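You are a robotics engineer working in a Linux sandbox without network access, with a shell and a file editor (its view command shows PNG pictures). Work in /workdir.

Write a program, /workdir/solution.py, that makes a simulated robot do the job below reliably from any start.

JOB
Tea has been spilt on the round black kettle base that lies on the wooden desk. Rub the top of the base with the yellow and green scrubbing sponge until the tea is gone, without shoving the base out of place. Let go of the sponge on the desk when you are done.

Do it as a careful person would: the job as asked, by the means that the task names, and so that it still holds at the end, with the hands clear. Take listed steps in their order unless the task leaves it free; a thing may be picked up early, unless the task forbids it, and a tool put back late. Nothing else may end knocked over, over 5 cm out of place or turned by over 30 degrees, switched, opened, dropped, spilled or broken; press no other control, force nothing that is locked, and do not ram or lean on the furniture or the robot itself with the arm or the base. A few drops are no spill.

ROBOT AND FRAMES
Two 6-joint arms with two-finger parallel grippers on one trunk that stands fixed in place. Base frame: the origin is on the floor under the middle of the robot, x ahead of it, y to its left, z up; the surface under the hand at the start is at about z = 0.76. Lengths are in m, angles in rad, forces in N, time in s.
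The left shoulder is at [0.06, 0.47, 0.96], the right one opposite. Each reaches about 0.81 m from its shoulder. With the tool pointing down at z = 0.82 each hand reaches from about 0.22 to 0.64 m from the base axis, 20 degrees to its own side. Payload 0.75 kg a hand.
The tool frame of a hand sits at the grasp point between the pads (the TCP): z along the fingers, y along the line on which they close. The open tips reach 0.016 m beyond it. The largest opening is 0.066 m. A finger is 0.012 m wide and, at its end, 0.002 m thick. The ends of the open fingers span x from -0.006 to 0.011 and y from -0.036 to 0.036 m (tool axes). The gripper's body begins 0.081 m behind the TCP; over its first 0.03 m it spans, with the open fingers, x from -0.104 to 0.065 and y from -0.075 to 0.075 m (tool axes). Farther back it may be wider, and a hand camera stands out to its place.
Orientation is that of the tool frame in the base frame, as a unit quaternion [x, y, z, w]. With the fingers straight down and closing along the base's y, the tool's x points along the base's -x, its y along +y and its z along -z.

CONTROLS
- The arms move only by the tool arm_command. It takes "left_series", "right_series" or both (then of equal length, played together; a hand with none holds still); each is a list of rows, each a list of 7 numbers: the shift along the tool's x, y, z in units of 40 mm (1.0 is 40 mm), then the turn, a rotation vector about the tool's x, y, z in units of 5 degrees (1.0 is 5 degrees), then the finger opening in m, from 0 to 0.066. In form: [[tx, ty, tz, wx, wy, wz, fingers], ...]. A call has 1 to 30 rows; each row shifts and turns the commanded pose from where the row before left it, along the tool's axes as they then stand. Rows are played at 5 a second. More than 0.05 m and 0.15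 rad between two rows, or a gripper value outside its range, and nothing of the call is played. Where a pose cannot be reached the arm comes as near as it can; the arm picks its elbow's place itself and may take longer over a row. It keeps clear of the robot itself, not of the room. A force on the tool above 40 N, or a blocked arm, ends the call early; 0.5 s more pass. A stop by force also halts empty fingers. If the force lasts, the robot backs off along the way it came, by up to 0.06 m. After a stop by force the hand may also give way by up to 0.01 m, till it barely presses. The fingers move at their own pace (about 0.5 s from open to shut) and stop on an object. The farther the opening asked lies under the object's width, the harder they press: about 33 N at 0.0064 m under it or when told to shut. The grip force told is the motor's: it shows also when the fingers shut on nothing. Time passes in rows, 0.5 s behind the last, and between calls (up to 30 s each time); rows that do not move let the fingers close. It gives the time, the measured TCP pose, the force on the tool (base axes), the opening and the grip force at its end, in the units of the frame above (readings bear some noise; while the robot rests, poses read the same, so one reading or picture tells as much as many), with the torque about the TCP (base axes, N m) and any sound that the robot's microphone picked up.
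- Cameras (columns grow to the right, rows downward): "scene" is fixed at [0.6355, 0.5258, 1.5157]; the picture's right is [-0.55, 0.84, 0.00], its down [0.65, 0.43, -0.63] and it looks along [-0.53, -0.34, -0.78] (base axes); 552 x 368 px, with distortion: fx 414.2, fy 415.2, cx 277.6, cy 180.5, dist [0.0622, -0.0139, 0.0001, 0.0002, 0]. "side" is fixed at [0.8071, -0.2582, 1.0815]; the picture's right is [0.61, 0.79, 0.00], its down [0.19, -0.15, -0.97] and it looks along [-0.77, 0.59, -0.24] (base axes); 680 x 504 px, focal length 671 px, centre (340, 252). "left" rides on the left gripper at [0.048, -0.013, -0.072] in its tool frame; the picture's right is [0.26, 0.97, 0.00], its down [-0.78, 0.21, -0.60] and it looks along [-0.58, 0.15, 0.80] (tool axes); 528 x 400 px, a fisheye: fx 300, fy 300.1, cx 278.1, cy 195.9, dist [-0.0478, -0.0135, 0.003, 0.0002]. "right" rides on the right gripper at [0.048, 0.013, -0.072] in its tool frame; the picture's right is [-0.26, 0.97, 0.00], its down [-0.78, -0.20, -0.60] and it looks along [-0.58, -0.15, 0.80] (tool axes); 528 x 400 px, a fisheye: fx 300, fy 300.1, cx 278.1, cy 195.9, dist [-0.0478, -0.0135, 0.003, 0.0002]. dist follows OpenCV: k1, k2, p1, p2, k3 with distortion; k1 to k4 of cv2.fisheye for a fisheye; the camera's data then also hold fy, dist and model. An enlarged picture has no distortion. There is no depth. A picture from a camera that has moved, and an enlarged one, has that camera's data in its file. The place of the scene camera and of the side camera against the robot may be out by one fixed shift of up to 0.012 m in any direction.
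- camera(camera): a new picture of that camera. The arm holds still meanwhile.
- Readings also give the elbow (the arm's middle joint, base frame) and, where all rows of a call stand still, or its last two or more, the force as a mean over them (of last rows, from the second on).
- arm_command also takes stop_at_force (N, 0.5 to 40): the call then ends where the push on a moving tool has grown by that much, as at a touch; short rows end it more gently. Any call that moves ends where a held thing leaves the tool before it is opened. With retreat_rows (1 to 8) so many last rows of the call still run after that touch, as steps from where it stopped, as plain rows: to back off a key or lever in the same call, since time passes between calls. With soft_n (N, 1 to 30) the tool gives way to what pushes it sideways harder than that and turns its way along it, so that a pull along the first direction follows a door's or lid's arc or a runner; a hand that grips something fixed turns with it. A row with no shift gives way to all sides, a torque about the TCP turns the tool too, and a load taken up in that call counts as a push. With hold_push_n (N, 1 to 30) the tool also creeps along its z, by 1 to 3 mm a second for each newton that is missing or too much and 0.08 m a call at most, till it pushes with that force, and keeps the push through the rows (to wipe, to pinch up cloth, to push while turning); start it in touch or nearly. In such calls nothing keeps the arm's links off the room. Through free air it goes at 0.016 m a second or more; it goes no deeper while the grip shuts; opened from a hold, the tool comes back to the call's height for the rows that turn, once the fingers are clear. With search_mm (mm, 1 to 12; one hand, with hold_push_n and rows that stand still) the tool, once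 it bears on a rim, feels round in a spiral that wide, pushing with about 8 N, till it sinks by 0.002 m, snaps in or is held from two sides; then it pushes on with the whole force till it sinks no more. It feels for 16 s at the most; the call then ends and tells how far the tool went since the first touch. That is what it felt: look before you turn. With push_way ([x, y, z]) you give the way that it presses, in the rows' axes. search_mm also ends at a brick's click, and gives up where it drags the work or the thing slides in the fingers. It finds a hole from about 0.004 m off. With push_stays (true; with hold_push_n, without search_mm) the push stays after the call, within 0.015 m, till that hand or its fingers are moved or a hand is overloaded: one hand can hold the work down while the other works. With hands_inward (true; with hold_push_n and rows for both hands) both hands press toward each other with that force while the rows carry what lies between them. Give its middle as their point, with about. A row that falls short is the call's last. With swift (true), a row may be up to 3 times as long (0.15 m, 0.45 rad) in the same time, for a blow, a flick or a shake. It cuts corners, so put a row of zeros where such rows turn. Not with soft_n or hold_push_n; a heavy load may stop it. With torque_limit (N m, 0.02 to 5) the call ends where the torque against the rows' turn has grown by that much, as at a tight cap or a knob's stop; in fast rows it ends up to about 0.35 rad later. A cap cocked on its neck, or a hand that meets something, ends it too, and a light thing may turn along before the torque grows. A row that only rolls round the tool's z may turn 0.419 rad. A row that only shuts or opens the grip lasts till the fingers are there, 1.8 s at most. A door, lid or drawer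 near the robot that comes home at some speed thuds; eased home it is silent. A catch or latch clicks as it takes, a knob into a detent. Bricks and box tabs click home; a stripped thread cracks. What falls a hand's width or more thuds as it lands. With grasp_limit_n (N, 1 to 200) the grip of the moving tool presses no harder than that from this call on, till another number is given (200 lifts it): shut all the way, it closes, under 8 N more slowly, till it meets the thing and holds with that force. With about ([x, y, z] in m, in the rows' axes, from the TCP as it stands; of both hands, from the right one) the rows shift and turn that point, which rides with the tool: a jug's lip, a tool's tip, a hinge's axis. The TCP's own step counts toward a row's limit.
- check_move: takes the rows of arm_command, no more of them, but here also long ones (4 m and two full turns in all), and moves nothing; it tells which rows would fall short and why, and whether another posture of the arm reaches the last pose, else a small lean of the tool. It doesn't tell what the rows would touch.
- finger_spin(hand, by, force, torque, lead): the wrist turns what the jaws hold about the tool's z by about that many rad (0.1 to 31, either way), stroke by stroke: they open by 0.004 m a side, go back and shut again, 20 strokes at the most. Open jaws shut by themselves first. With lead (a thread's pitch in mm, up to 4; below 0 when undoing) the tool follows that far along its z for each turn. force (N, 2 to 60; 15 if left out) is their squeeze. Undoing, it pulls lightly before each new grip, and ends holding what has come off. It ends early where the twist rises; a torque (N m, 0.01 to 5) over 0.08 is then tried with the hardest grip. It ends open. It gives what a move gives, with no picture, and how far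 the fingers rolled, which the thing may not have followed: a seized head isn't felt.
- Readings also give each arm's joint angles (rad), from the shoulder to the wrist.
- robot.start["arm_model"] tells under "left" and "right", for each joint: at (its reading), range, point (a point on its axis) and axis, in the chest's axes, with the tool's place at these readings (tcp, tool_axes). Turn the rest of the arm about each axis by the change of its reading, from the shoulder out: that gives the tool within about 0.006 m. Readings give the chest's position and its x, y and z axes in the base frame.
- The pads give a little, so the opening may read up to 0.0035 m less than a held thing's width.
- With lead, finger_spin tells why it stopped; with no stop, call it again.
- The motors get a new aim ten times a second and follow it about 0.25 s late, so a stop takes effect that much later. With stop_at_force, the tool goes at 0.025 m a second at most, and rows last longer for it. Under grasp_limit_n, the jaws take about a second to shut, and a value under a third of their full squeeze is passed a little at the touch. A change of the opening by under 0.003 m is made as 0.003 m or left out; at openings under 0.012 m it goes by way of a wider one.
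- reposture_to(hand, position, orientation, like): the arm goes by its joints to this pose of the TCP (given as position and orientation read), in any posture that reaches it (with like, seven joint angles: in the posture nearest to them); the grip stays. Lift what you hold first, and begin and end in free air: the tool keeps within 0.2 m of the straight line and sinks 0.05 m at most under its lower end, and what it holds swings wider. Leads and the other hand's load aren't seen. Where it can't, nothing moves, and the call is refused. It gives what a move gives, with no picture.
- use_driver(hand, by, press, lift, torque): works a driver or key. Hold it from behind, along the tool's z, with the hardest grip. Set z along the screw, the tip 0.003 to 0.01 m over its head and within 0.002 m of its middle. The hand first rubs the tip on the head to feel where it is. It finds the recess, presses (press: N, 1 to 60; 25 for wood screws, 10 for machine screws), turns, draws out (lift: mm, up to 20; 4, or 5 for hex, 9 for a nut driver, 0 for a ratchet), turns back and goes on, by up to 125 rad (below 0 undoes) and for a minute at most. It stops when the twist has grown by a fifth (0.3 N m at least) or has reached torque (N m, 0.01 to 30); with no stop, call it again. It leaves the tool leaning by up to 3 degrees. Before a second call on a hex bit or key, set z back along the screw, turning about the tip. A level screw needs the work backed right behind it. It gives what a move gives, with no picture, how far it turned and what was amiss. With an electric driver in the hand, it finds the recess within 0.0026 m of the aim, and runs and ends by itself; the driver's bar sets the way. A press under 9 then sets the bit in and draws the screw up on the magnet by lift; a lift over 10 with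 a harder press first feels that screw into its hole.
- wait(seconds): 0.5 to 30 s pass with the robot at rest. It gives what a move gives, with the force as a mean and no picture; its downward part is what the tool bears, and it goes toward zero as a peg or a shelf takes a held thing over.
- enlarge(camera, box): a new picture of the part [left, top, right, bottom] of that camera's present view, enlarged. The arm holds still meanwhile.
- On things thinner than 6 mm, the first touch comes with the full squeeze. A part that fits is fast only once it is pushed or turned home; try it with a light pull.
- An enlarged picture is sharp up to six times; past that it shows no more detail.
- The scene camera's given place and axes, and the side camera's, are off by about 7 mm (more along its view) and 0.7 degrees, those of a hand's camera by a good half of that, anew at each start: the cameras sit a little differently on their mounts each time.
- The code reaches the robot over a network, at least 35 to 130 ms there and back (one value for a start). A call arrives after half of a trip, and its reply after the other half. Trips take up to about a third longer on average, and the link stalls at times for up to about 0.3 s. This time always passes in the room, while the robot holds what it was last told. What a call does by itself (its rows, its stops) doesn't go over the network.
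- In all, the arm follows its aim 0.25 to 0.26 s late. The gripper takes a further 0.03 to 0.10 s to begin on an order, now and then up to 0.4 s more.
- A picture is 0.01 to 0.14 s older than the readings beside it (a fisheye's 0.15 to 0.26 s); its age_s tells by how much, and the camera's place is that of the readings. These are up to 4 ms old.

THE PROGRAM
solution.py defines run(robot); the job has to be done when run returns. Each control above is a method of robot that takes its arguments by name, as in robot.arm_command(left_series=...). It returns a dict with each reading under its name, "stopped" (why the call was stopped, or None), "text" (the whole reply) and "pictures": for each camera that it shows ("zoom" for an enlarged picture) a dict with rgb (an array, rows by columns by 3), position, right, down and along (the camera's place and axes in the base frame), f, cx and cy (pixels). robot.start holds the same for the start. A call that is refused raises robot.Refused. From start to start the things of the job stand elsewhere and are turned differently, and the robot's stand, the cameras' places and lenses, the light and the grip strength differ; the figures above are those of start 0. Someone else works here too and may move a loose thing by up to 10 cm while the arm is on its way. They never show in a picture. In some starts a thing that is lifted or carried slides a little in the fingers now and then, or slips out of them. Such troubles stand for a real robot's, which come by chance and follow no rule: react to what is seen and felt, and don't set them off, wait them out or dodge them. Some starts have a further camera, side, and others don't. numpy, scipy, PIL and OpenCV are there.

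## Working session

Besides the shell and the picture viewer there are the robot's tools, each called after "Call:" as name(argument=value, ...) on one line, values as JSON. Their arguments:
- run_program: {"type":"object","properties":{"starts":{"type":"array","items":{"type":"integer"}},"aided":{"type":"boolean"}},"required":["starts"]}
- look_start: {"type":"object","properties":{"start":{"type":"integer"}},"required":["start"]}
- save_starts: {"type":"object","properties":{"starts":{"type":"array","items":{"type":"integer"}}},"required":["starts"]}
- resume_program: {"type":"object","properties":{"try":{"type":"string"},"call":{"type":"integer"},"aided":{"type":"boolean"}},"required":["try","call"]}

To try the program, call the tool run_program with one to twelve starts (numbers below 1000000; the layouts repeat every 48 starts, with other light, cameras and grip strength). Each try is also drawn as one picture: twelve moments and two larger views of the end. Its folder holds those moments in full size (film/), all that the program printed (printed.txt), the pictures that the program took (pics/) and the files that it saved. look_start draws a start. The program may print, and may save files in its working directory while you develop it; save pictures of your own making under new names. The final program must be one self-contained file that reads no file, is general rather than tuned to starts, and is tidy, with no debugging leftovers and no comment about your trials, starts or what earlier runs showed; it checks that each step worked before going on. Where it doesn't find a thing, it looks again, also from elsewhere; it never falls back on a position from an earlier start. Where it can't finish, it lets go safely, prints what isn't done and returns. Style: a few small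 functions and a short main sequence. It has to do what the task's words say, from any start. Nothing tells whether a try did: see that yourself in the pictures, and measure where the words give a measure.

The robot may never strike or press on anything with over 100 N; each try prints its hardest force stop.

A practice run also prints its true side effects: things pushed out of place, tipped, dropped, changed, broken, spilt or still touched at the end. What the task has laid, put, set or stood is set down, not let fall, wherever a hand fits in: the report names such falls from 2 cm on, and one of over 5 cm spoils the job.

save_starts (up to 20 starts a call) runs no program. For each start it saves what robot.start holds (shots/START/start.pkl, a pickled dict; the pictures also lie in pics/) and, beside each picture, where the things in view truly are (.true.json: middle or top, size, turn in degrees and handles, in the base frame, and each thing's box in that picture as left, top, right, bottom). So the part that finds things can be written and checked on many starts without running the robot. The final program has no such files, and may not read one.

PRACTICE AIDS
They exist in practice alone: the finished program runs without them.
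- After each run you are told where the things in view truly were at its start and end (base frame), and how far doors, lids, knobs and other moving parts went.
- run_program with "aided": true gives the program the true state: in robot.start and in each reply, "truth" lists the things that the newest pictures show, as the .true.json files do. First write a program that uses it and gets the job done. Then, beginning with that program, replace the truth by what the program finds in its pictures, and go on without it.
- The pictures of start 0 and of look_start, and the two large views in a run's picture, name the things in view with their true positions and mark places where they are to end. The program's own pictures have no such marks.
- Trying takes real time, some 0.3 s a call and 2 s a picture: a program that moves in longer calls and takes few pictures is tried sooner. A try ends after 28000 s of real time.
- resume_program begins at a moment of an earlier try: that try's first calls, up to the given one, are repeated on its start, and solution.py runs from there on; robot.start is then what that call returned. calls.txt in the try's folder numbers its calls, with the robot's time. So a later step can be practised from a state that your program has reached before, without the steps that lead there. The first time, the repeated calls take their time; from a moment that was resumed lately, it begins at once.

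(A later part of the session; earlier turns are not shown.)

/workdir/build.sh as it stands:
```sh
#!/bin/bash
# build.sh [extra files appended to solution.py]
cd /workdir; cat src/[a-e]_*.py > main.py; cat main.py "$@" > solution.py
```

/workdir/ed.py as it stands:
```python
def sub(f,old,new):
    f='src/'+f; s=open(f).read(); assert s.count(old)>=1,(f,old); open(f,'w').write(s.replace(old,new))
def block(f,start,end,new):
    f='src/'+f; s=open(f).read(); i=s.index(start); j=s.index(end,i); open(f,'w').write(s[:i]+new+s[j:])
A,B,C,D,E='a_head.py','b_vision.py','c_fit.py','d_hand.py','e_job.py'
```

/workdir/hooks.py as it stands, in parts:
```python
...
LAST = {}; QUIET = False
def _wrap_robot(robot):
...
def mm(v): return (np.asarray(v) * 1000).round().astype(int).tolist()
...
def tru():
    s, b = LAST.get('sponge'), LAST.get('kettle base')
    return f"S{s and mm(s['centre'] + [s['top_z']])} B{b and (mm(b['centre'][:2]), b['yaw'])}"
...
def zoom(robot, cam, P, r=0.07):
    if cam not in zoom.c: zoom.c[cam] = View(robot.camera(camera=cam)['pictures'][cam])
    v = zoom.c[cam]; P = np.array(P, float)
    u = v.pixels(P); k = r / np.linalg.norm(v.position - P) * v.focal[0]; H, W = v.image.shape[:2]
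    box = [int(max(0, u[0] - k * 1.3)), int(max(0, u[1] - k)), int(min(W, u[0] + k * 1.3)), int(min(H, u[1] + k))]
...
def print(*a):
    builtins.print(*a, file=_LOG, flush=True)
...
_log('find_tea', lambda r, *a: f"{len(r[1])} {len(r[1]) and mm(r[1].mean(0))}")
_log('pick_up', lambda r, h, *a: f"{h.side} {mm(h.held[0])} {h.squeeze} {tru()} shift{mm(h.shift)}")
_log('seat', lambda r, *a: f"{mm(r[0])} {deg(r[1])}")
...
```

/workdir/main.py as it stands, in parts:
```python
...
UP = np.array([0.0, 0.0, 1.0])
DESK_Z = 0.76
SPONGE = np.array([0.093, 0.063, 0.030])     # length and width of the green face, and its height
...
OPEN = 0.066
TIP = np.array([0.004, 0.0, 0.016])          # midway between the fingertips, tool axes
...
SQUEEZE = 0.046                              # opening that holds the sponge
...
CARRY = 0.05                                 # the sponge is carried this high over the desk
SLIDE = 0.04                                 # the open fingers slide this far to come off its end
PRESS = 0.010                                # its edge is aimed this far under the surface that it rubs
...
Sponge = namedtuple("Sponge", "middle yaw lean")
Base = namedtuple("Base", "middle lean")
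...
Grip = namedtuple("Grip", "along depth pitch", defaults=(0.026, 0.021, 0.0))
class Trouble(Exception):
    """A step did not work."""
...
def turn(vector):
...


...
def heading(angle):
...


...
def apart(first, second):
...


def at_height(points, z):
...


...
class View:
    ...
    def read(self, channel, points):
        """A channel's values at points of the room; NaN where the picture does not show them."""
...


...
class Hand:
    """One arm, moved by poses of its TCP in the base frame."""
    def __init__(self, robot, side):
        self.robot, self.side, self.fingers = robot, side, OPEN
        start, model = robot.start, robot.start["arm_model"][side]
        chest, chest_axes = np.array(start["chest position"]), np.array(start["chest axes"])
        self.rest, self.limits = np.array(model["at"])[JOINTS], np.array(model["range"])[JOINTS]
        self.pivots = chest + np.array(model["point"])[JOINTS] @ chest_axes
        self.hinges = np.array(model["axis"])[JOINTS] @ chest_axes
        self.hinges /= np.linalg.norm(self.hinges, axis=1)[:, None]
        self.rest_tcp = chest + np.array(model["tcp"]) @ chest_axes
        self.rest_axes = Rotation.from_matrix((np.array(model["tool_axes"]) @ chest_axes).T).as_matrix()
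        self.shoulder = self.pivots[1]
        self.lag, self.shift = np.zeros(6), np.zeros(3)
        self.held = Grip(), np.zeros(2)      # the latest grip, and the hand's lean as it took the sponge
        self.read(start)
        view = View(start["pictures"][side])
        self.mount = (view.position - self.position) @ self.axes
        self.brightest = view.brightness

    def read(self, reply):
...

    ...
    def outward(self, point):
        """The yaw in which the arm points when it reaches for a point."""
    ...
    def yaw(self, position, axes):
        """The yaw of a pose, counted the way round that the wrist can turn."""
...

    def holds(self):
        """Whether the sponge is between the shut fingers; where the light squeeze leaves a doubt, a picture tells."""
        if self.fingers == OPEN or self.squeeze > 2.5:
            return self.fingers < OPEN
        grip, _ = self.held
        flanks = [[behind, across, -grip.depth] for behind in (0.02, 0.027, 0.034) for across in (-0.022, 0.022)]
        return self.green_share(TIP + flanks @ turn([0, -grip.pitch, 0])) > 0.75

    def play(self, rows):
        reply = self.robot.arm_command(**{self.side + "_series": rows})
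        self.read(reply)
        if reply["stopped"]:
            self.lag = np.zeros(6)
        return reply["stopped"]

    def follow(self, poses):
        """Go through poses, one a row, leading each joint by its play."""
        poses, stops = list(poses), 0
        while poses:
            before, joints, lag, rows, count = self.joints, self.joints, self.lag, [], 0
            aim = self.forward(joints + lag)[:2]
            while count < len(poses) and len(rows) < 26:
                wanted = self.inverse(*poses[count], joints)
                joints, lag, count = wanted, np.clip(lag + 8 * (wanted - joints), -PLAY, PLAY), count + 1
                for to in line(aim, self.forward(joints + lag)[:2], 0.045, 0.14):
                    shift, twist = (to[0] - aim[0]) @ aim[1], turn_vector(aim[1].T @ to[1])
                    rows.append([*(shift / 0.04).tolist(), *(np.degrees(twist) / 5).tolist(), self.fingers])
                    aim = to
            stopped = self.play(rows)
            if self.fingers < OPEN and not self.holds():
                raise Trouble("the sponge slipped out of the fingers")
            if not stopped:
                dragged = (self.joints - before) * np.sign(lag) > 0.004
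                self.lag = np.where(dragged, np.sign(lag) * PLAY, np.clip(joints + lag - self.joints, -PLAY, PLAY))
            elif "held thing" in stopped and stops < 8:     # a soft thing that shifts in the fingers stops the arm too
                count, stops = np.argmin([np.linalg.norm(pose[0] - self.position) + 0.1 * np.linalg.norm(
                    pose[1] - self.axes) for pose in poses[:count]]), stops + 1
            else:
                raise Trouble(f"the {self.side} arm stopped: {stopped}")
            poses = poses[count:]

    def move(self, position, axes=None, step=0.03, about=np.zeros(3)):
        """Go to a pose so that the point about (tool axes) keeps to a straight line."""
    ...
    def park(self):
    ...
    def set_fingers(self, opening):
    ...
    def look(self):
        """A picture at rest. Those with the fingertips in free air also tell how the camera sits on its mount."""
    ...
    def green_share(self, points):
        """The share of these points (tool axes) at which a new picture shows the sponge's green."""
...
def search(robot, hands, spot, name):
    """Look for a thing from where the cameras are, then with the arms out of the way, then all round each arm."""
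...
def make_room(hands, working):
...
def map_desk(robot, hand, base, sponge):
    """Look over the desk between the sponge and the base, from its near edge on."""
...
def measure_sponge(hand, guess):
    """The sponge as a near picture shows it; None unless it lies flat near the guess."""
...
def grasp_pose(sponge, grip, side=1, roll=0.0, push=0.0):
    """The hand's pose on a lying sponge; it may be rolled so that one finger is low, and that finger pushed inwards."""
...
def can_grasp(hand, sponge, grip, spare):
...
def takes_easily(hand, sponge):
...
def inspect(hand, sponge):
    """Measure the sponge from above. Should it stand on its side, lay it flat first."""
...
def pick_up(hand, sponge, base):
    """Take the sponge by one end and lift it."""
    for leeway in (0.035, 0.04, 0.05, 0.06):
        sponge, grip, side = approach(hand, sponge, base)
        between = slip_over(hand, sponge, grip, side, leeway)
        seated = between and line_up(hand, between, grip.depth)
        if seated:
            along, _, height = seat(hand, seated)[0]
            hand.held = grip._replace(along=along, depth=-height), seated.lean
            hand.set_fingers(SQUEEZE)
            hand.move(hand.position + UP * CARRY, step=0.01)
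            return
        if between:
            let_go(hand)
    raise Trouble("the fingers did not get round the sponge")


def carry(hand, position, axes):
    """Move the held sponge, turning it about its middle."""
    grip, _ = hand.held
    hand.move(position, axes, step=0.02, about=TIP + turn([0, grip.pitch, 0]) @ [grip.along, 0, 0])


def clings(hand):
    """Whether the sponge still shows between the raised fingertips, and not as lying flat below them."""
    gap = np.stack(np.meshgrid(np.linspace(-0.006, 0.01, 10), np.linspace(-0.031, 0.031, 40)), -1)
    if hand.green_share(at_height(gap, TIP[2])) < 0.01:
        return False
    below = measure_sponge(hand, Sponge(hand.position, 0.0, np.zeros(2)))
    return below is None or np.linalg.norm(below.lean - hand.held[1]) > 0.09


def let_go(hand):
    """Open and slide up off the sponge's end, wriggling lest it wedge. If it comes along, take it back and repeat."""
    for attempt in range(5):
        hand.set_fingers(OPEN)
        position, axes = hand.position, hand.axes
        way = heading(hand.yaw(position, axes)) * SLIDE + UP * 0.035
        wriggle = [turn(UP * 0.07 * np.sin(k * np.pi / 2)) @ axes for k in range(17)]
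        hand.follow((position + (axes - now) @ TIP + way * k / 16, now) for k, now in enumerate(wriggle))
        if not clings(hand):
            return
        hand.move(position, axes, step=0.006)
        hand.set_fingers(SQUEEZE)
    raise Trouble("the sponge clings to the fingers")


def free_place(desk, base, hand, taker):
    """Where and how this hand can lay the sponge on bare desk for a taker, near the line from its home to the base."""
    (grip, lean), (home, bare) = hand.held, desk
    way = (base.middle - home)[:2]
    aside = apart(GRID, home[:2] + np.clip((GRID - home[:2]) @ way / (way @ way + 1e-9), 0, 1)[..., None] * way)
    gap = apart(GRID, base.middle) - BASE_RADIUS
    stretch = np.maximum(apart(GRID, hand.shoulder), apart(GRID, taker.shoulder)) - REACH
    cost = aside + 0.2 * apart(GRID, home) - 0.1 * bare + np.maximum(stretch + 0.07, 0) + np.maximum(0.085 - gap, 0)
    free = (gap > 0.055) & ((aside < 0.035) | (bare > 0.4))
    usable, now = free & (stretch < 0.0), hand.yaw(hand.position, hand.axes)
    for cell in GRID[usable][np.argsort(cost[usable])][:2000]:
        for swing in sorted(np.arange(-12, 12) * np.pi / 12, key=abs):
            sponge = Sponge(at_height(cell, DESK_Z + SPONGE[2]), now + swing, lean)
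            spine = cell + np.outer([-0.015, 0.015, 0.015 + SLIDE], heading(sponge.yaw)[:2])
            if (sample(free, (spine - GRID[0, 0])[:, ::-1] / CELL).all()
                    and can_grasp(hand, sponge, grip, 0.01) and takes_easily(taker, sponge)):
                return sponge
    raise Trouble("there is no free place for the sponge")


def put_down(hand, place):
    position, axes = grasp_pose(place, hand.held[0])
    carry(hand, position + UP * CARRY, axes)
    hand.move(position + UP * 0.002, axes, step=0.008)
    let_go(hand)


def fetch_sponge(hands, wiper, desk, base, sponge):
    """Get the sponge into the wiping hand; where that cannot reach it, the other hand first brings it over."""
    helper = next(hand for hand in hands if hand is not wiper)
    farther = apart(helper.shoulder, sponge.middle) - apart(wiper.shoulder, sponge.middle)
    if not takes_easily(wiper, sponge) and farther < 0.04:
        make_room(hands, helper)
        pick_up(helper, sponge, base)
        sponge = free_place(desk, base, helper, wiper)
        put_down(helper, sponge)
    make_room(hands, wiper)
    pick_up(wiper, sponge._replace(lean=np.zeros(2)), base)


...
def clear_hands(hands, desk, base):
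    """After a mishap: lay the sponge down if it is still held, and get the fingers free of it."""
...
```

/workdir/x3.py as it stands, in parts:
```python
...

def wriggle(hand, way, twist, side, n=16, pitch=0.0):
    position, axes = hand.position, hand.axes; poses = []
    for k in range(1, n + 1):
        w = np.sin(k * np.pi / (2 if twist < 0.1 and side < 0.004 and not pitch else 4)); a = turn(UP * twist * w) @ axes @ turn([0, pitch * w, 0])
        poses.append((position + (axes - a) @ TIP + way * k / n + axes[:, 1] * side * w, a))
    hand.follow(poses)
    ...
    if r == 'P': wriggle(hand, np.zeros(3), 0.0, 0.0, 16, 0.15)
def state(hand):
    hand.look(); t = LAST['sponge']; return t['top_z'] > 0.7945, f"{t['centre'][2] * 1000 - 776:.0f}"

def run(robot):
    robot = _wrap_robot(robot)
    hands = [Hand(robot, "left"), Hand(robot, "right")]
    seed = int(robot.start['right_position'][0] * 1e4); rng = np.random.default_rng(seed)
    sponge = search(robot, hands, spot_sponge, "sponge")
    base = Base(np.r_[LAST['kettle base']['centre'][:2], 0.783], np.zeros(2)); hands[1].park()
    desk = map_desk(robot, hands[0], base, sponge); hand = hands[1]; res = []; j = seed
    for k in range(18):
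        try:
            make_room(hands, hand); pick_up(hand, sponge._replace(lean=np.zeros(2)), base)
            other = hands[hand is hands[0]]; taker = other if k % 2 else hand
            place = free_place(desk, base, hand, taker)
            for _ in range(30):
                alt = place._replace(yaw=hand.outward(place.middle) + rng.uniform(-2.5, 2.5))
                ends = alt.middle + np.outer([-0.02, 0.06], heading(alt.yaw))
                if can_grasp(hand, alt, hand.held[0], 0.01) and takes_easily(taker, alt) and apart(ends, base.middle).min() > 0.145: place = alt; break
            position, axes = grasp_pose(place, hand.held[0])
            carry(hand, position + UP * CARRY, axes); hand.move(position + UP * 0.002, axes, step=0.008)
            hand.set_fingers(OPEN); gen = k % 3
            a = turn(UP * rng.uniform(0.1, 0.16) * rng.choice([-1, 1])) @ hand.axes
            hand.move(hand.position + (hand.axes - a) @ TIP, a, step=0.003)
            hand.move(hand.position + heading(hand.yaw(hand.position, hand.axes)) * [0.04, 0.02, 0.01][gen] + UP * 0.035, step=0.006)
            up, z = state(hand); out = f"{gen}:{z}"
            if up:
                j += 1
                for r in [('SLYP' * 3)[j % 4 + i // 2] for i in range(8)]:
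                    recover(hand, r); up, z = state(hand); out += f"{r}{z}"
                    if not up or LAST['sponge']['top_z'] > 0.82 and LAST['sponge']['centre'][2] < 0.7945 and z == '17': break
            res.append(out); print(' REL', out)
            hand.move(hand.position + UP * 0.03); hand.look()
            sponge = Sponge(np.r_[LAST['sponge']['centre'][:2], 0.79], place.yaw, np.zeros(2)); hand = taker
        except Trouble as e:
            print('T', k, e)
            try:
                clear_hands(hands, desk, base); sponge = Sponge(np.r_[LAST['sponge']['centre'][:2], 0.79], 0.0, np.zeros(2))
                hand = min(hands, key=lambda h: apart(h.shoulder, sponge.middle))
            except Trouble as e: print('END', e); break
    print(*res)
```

View /workdir/my/a.png

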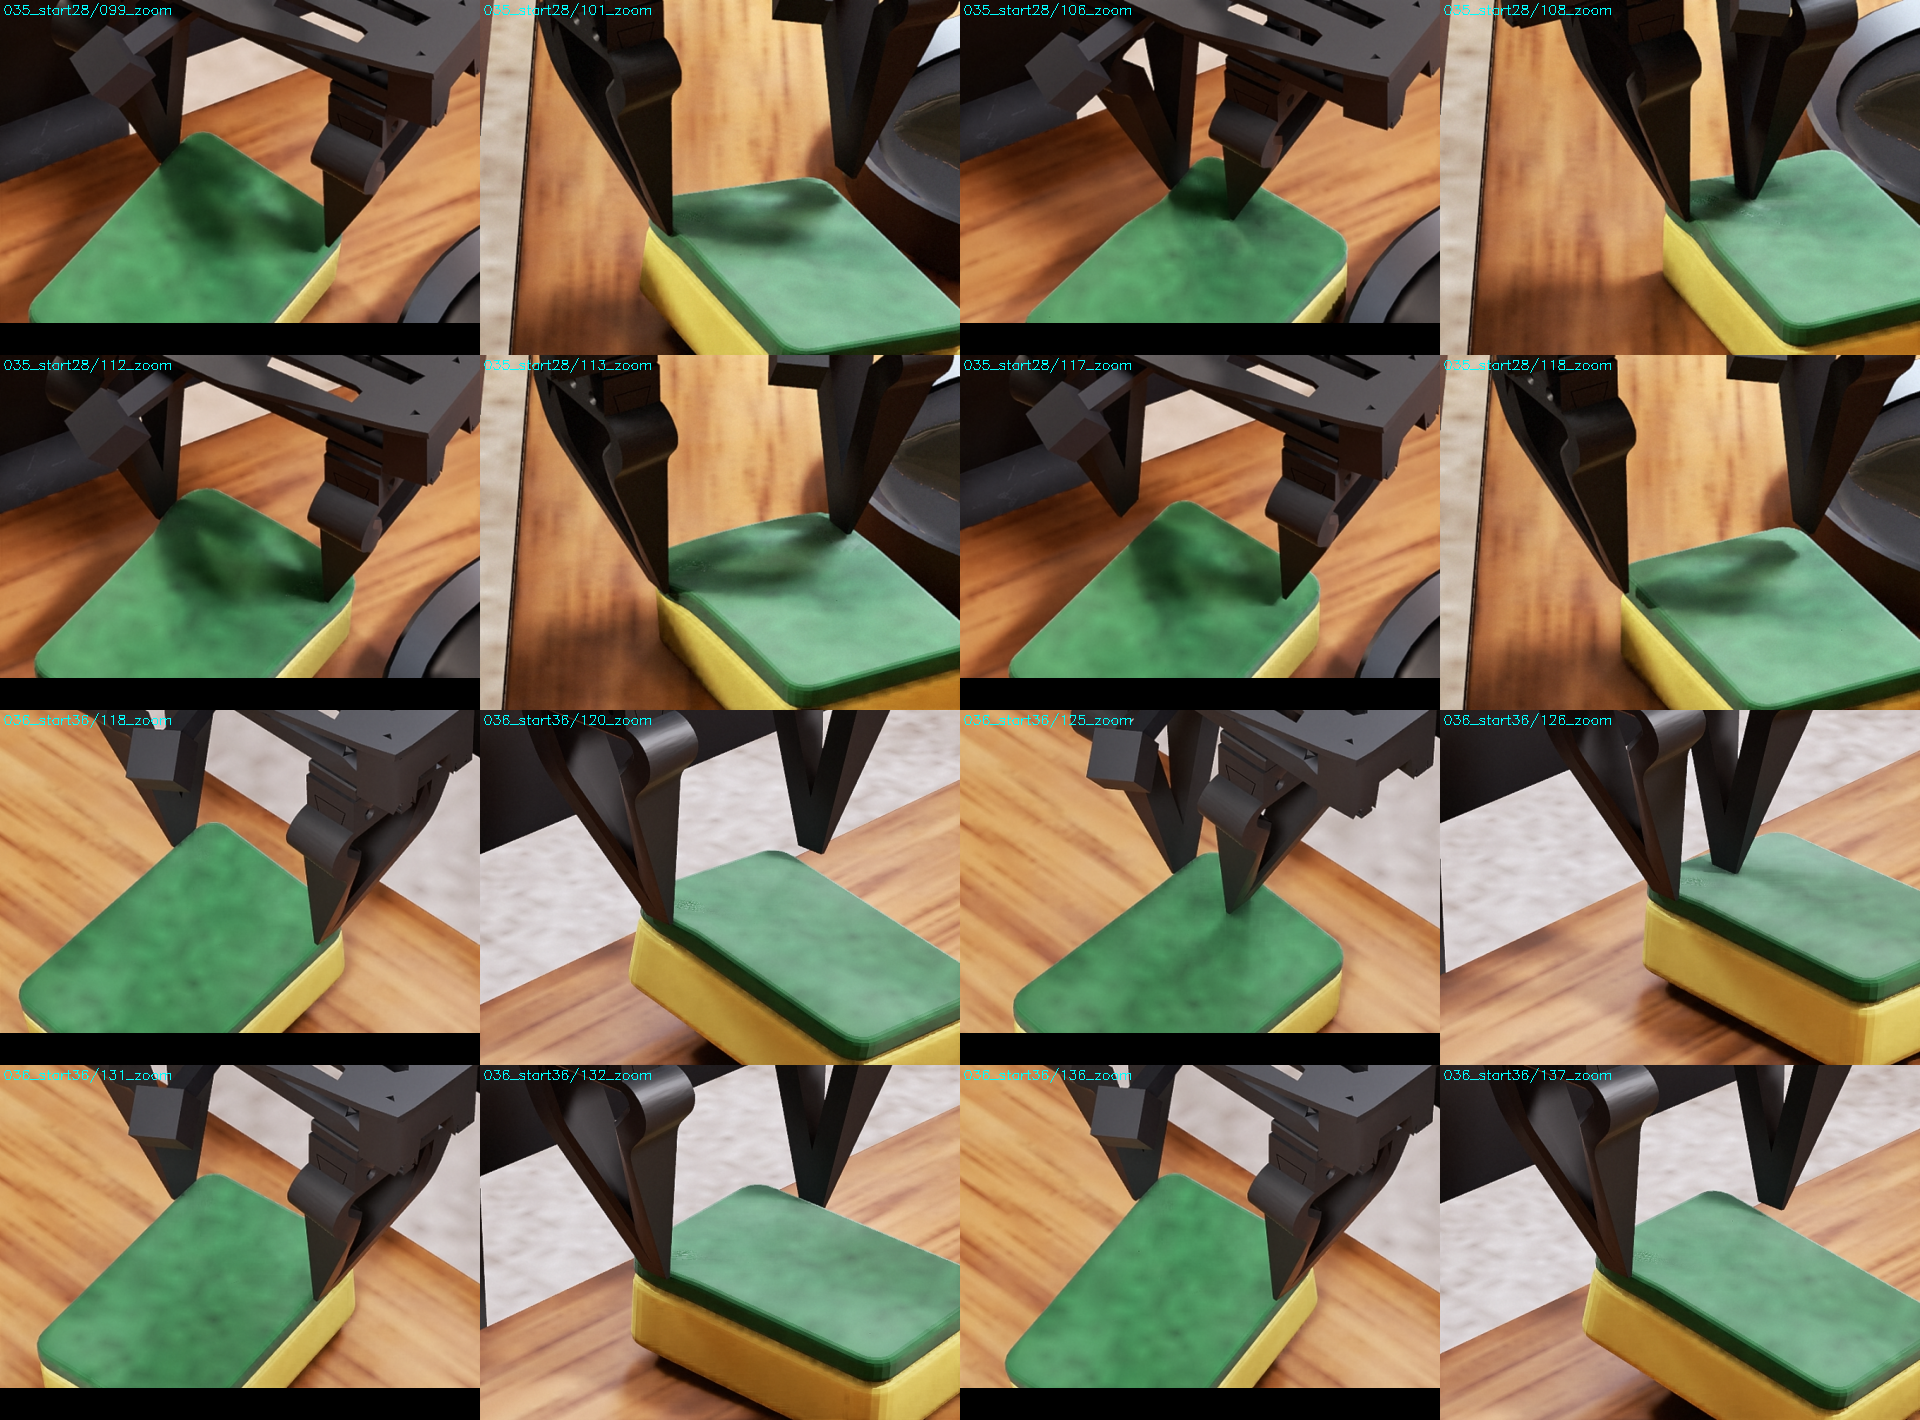

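```bash
cd /workdir && python3 - <<'EOF'
import re,glob,numpy as np
for d in sorted(glob.glob('runs/032_*')+glob.glob('runs/031_*')):
    L=open(d+'/log.txt').read().split('\n'); z={'left':[],'right':[]}; last=None
    for l in L:
        m=re.search(r'fit_sponge \[(-?\d+), (-?\d+), (\d+)\]',l)
        if m: last=int(m[3])
        m=re.search(r'pick_up (left|right)',l)
        if m: z[m[1]].append(last)
    print(d,z)
EOF
```

```text
runs/031_start23 {'left': [], 'right': [791, 790, 791, 790, 790]}
runs/031_start25 {'left': [], 'right': [790, 791, 791, 790, 790, 789, 790, 790, 790, 790]}
runs/031_start28 {'left': [], 'right': [796, 795, 795, 796]}
runs/031_start29 {'left': [], 'right': [791, 790, 790, 789, 791, 790, 790, 790, 791, 790, 790, 790, 790]}
runs/031_start30 {'left': [], 'right': [789, 789, 789, 790, 790, 790, 789, 790, 789, 790, 790, 789]}
runs/031_start31 {'left': [], 'right': [791, 792, 792, 792, 792, 792, 791, 792, 792, 793, 795]}
runs/032_start28 {'left': [795, 794, 793, 795, 795, 792, 794, 795, 794], 'right': [796, 797, 796, 797, 796, 797, 797, 797]}
runs/032_start32 {'left': [786, 787, 788, 787, 788, 787, 787, 787], 'right': [790, 791, 792, 790, 790, 792, 791, 791, 793]}
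runs/032_start34 {'left': [791, 792, 792, 791, 791, 791, 790, 791], 'right': [791, 791, 792, 792, 792, 791, 791, 792, 792, 792]}
runs/032_start35 {'left': [788, 788, 788, 788, 788, 787], 'right': [792, 792, 792, 793, 792, 791, 792, 791]}
runs/032_start36 {'left': [792, 792, 792, 792, 793, 793, 792, 792], 'right': [791, 792, 792, 792, 792, 791, 792, 791, 791]}
runs/032_start37 {'left': [793, 792], 'right': [791, 791]}
```

```bash
cd /workdir && python3 - <<'EOF'
from ed import *
sub(A,'''SLIDE = 0.04 ''','''PINCH = 0.02                                 # opening at which both fingertips fit well onto its top
SLIDE = 0.04 ''')
sub(D,'''        self.held = Grip(), np.zeros(2)      # the latest grip, and the hand's lean as it took the sponge
''','''        self.grip = Grip()                   # the latest grip, and the sponge as this hand saw it lie before that
        self.taken = Sponge(UP * (DESK_Z + SPONGE[2]), 0.0, np.zeros(2))
''')
block(D,'    def holds(self):','    def play(self','''    def holds(self):
        """Whether the sponge is between the shut fingers; where the light squeeze leaves a doubt, a picture tells."""
        if self.fingers != SQUEEZE or self.squeeze > 2.5:
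            return self.fingers == SQUEEZE
        flanks = [[back, across, -self.grip.depth] for back in (0.02, 0.027, 0.034) for across in (-0.022, 0.022)]
        return self.green_share(TIP + flanks @ turn([0, -self.grip.pitch, 0])) > 0.75

''')
sub(D,'if self.fingers < OPEN and not self.holds():','if self.fingers == SQUEEZE and not self.holds():')
sub(E,'''            hand.held = grip._replace(along=along, depth=-height), seated.lean
''','''            hand.grip = grip._replace(along=along, depth=-height)
            hand.taken = seated._replace(middle=np.minimum(seated.middle, [9, 9, DESK_Z + SPONGE[2] + 0.008]))
''')
sub(E,'''    grip, _ = hand.held
    hand.move(position, axes, step=0.02, about=TIP + turn([0, grip.pitch, 0]) @ [grip.along, 0, 0])''',
'''    hand.move(position, axes, step=0.02, about=TIP + turn([0, hand.grip.pitch, 0]) @ [hand.grip.along, 0, 0])''')
block(E,'def clings(hand):','def free_place(','''def clings(hand):
    """Whether the sponge has come along with the raised hand: it shows between the fingertips and does not lie flat."""
    gap = np.stack(np.meshgrid(np.linspace(-0.006, 0.01, 10), np.linspace(-0.031, 0.031, 40)), -1)
    for _ in range(2):
        if hand.green_share(at_height(gap, TIP[2])) < 0.01:
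            break
        below = measure_sponge(hand, Sponge(hand.position, 0.0, np.zeros(2)))
        if below is None or np.linalg.norm(below.lean - hand.taken.lean) > 0.09:
            return True
        hand.move(hand.position + UP * 0.015, step=0.005)
    return False


def tip_depth(hand):
    """How far the fingertips are under the top of a sponge that lies on the desk."""
    return hand.taken.middle[2] - (hand.position + hand.axes @ TIP)[2]


def slide_out(hand, forward):
    """Open the fingers and slide them up off the sponge's end, wriggling lest it wedge between them."""
    hand.set_fingers(OPEN)
    position, axes = hand.position, hand.axes
    way = heading(hand.yaw(position, axes)) * forward + UP * max(tip_depth(hand) + 0.016, 0)
    wriggle = [turn(UP * 0.07 * np.sin(k * np.pi / 2)) @ axes for k in range(17)]
    hand.follow((position + (axes - now) @ TIP + way * k / 16, now) for k, now in enumerate(wriggle))


def let_go(hand):
    """Leave the sponge lying. Should the foam snag on one fingertip, the other pins it down while the hand opens."""
    slide_out(hand, SLIDE)
    for depth in (0.005, 0.007, 0.009, 0.007, 0.011, None):
        if not clings(hand):
            return
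        if depth:
            hand.set_fingers(PINCH)
            hand.move(hand.position + UP * (tip_depth(hand) - depth), step=0.005)
            slide_out(hand, 0.01)
    raise Trouble("the sponge clings to the fingers")


''')
sub(E,'''    (grip, lean), (home, bare) = hand.held, desk
''','''    home, bare = desk
''')
sub(E,'Sponge(at_height(cell, DESK_Z + SPONGE[2]), now + swing, lean)','hand.taken._replace(middle=at_height(cell, hand.taken.middle[2]), yaw=now + swing)')
sub(E,'can_grasp(hand, sponge, grip, 0.01) and takes_easily(taker','can_grasp(hand, sponge, hand.grip, 0.01) and takes_easily(taker')
block(E,'def put_down(','def fetch_sponge(','''def put_down(hand, place):
    """Lay the sponge down; gives it as it is then seen to lie."""
    position, axes = grasp_pose(place, hand.grip)
    carry(hand, position + UP * CARRY, axes)
    hand.move(position + UP * 0.002, axes, step=0.008)
    let_go(hand)
    return inspect(hand, place)


''')
sub(E,'''        sponge = free_place(desk, base, helper, wiper)
        put_down(helper, sponge)
''','''        sponge = put_down(helper, free_place(desk, base, helper, wiper))
''')
sub(E,'''    grip, _ = hand.held
    edge = base''','''    grip = hand.grip
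    edge = base''')
s=open('hooks.py').read().replace('mm(h.held[0])','mm(h.grip)'); open('hooks.py','w').write(s)
s=open('x3.py').read()
i=s.index('def wriggle(')
s=s[:i]+'''def state(hand):
    hand.look(); t = LAST['sponge']; return f"{t['centre'][2] * 1000 - 776:.0f}"
OUT = []; GEN = [0, 0.0]
_clings = clings
def clings(hand):
    r = _clings(hand); OUT[-1] += ('!' if r else '.') + state(hand)
    if r:
        for cam in ('scene',): zoom(hand.robot, cam, hand.position + hand.axes @ TIP, 0.065)
    return r
_slide = slide_out
def slide_out(hand, forward):
    if forward < SLIDE: return _slide(hand, forward)
    hand.set_fingers(OPEN); gen, tw = GEN
    a = turn(UP * tw) @ hand.axes
    hand.move(hand.position + (hand.axes - a) @ TIP, a, step=0.003)
    ahead = heading(hand.yaw(hand.position, hand.axes))
    if gen == 0: hand.move(hand.position + ahead * 0.015 + UP * 0.035, step=0.006)
    if gen == 1: _slide(hand, forward)
    if gen == 2:
        position, axes = hand.position, hand.axes
        w = [turn(UP * 0.07 * np.sin(k * np.pi / 2)) @ axes for k in range(21)]
        hand.follow((position + (axes - now) @ TIP + ahead * 0.045 * min(k / 15, 1) + UP * 0.035 * max(k - 14, 0) / 6, now) for k, now in enumerate(w))

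def run(robot):
    robot = _wrap_robot(robot)
    hands = [Hand(robot, "left"), Hand(robot, "right")]
    seed = int(robot.start['right_position'][0] * 1e4); rng = np.random.default_rng(seed)
    sponge = search(robot, hands, spot_sponge, "sponge")
    base = Base(np.r_[LAST['kettle base']['centre'][:2], 0.783], np.zeros(2)); hands[1].park()
    desk = map_desk(robot, hands[0], base, sponge); hand = hands[1]
    for k in range(18):
        try:
            make_room(hands, hand); pick_up(hand, sponge._replace(lean=np.zeros(2)), base)
            other = hands[hand is hands[0]]; taker = other if k % 2 else hand
            place = free_place(desk, base, hand, taker)
            for _ in range(30):
                alt = place._replace(yaw=hand.outward(place.middle) + rng.uniform(-2.5, 2.5))
                ends = alt.middle + np.outer([-0.02, 0.06], heading(alt.yaw))
                if can_grasp(hand, alt, hand.grip, 0.01) and takes_easily(taker, alt) and apart(ends, base.middle).min() > 0.145: place = alt; break
            GEN[:] = k % 3, rng.uniform(0.1, 0.16) * rng.choice([-1, 1]); OUT.append(f"{k % 3}:")
            sponge = put_down(hand, place); print(' REL', OUT[-1]); hand = taker
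            if LAST['sponge']['top_z'] > 0.795: print('NOT FLAT', k, tru())
        except Trouble as e:
            print('T', k, e, tru())
            try:
                clear_hands(hands, desk, base); sponge = Sponge(np.r_[LAST['sponge']['centre'][:2], 0.79], 0.0, np.zeros(2))
                hand = min(hands, key=lambda h: apart(h.shoulder, sponge.middle))
            except Trouble as e: print('END', e); break
    print(*OUT)
'''
open('x3.py','w').write(s)
EOF
grep -n "held" src/*.py; ./build.sh hooks.py x3.py; python3 -c "import solution"; python3 -m pyflakes main.py 2>&1 | head; grep -n "TROUBLE" -B8 runs/032_start36/log.txt | cut -c1-170 | head -60
```

```text
src/a_head.py:30:# The sponge is held near one end. Its free end then yields like a brush and cannot drag the light base along.
src/d_hand.py:97:            elif "held thing" in stopped and stops < 8:     # a soft thing that shifts in the fingers stops the arm too
src/e_job.py:254:    """Move the held sponge, turning it about its middle."""
src/e_job.py:399:    """After a mishap: lay the sponge down if it is still held, and get the fingers free of it."""
python3.13: No module named pyflakes
167- t573 fit_sponge [426, -36, 789] 163 [2.9, -2.8] e0.85 n146 S[421, -49, 776, 792] B([440, 120], -90.0)
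168- t579 fit_sponge [423, -45, 788] 153 [3.1, -4.1] e0.94 n167 S[419, -55, 776, 792] B([440, 120], -90.0)
169- t579 seat [27, -1, -1] -2.1
170- t579 seat [27, -1, -1] -2.1
171- ENT l-1 p0.6 T0 m6 x27 y-1 z-1 w2.1 r-0.8 q-1.1 ok
172- t579 seat [27, -1, -1] -2.1
173- t582 fit_sponge [423, -42, 788] 152 [6.0, -7.7] e4.59 n152 S[418, -55, 776, 792] B([440, 120], -90.0)
174- t588 clings False S[419, -55, 776, 792] B([440, 120], -90.0)
175: t588 pick_up TROUBLE the fingers did not get round the sponge S[419, -55, 776, 792] B([440, 120], -90.0)
```

```bash
cd /workdir && sed -n 138,176p runs/032_start36/log.txt | grep -v seat | cut -c1-110; grep -n "^[0-9]* 58[0-3]\|^[0-9]* 579" runs/032_start36/calls.txt; grep -n "TROUBLE" -B3 runs/032_start32/log.txt | cut -c1-150
```

```text
 t497 fit_sponge [425, -25, 787] 170 [2.4, -3.3] e1.89 n165 S[421, -35, 776, 792] B([440, 120], -90.0)
 ENT l-1 p0.6 T0 m9 x28 y-2 z-2 w1.6 r0.4 q-1.0 ok
 t500 fit_sponge [422, -23, 786] 167 [4.0, -5.8] e7.66 n163 S[421, -35, 776, 792] B([440, 120], -90.0)
 t506 clings False S[421, -36, 776, 792] B([440, 120], -90.0)
 t513 fit_sponge [426, -28, 792] 172 [3.4, -4.6] e0.28 n133 S[421, -36, 776, 792] B([440, 120], -90.0)
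 t517 fit_sponge [425, -23, 789] 174 [2.7, -2.7] e0.85 n153 S[421, -36, 776, 792] B([440, 120], -90.0)
 t519 fit_sponge [425, -22, 788] 174 [2.7, -2.5] e0.82 n144 S[421, -36, 776, 792] B([440, 120], -90.0)
 t525 fit_sponge [425, -32, 788] 164 [2.7, -3.6] e1.49 n163 S[420, -42, 776, 792] B([440, 120], -90.0)
 ENT l-1 p0.6 T0 m6 x30 y-2 z-0 w1.7 r-0.3 q-1.1 ok
 t528 fit_sponge [423, -30, 786] 164 [3.7, -6.1] e9.26 n154 S[420, -43, 776, 792] B([440, 120], -90.0)
 t534 clings False S[420, -43, 776, 792] B([440, 120], -90.0)
 t540 fit_sponge [425, -36, 792] 166 [2.9, -4.4] e0.34 n133 S[420, -43, 776, 792] B([440, 120], -90.0)
 t544 fit_sponge [425, -30, 789] 169 [2.8, -2.8] e0.84 n164 S[420, -43, 776, 792] B([440, 120], -90.0)
 t546 fit_sponge [425, -29, 789] 168 [3.0, -2.6] e0.85 n145 S[420, -43, 776, 792] B([440, 120], -90.0)
 t552 fit_sponge [424, -39, 788] 159 [2.9, -3.8] e0.99 n166 S[419, -49, 776, 792] B([440, 120], -90.0)
 ENT l-1 p0.6 T0 m6 x28 y-2 z1 w1.1 r-0.4 q-1.2 ok
 t555 fit_sponge [422, -35, 786] 159 [4.6, -7.3] e8.80 n150 S[419, -49, 776, 792] B([440, 120], -90.0)
 t562 clings False S[421, -49, 776, 792] B([440, 120], -90.0)
 t568 fit_sponge [426, -41, 793] 161 [2.6, -4.9] e0.34 n109 S[421, -49, 776, 792] B([440, 120], -90.0)
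 t571 fit_sponge [425, -37, 789] 162 [3.1, -3.1] e0.77 n147 S[421, -49, 776, 792] B([440, 120], -90.0)
 t573 fit_sponge [426, -36, 789] 163 [2.9, -2.8] e0.85 n146 S[421, -49, 776, 792] B([440, 120], -90.0)
 t579 fit_sponge [423, -45, 788] 153 [3.1, -4.1] e0.94 n167 S[419, -55, 776, 792] B([440, 120], -90.0)
 ENT l-1 p0.6 T0 m6 x27 y-1 z-1 w2.1 r-0.8 q-1.1 ok
 t582 fit_sponge [423, -42, 788] 152 [6.0, -7.7] e4.59 n152 S[418, -55, 776, 792] B([440, 120], -90.0)
 t588 clings False S[419, -55, 776, 792] B([440, 120], -90.0)
 t588 pick_up TROUBLE the fingers did not get round the sponge S[419, -55, 776, 792] B([440, 120], -90.0)
T 10 the fingers did not get round the sponge
430:430 580.9 s arm_command
431:431 582.0 s wait
432:432 582.0 s camera
433:433 583.4 s arm_command
123- t397 fit_sponge [346, -107, 789] 128 [1.1, 0.5] e5.73 n189 S[358, -102, 776, 792] B([390, 120], -90.0)
124- t404 clings False S[359, -103, 776, 792] B([390, 120], -90.0)
125- t409 fit_sponge [359, -109, 788] 136 [-1.6, 1.7] e0.25 n102 S[359, -103, 776, 792] B([390, 120], -90.0)
126: t409 pick_up TROUBLE the sponge lies out of the left hand's reach S[359, -103, 776, 792] B([390, 120], -90.0)
```

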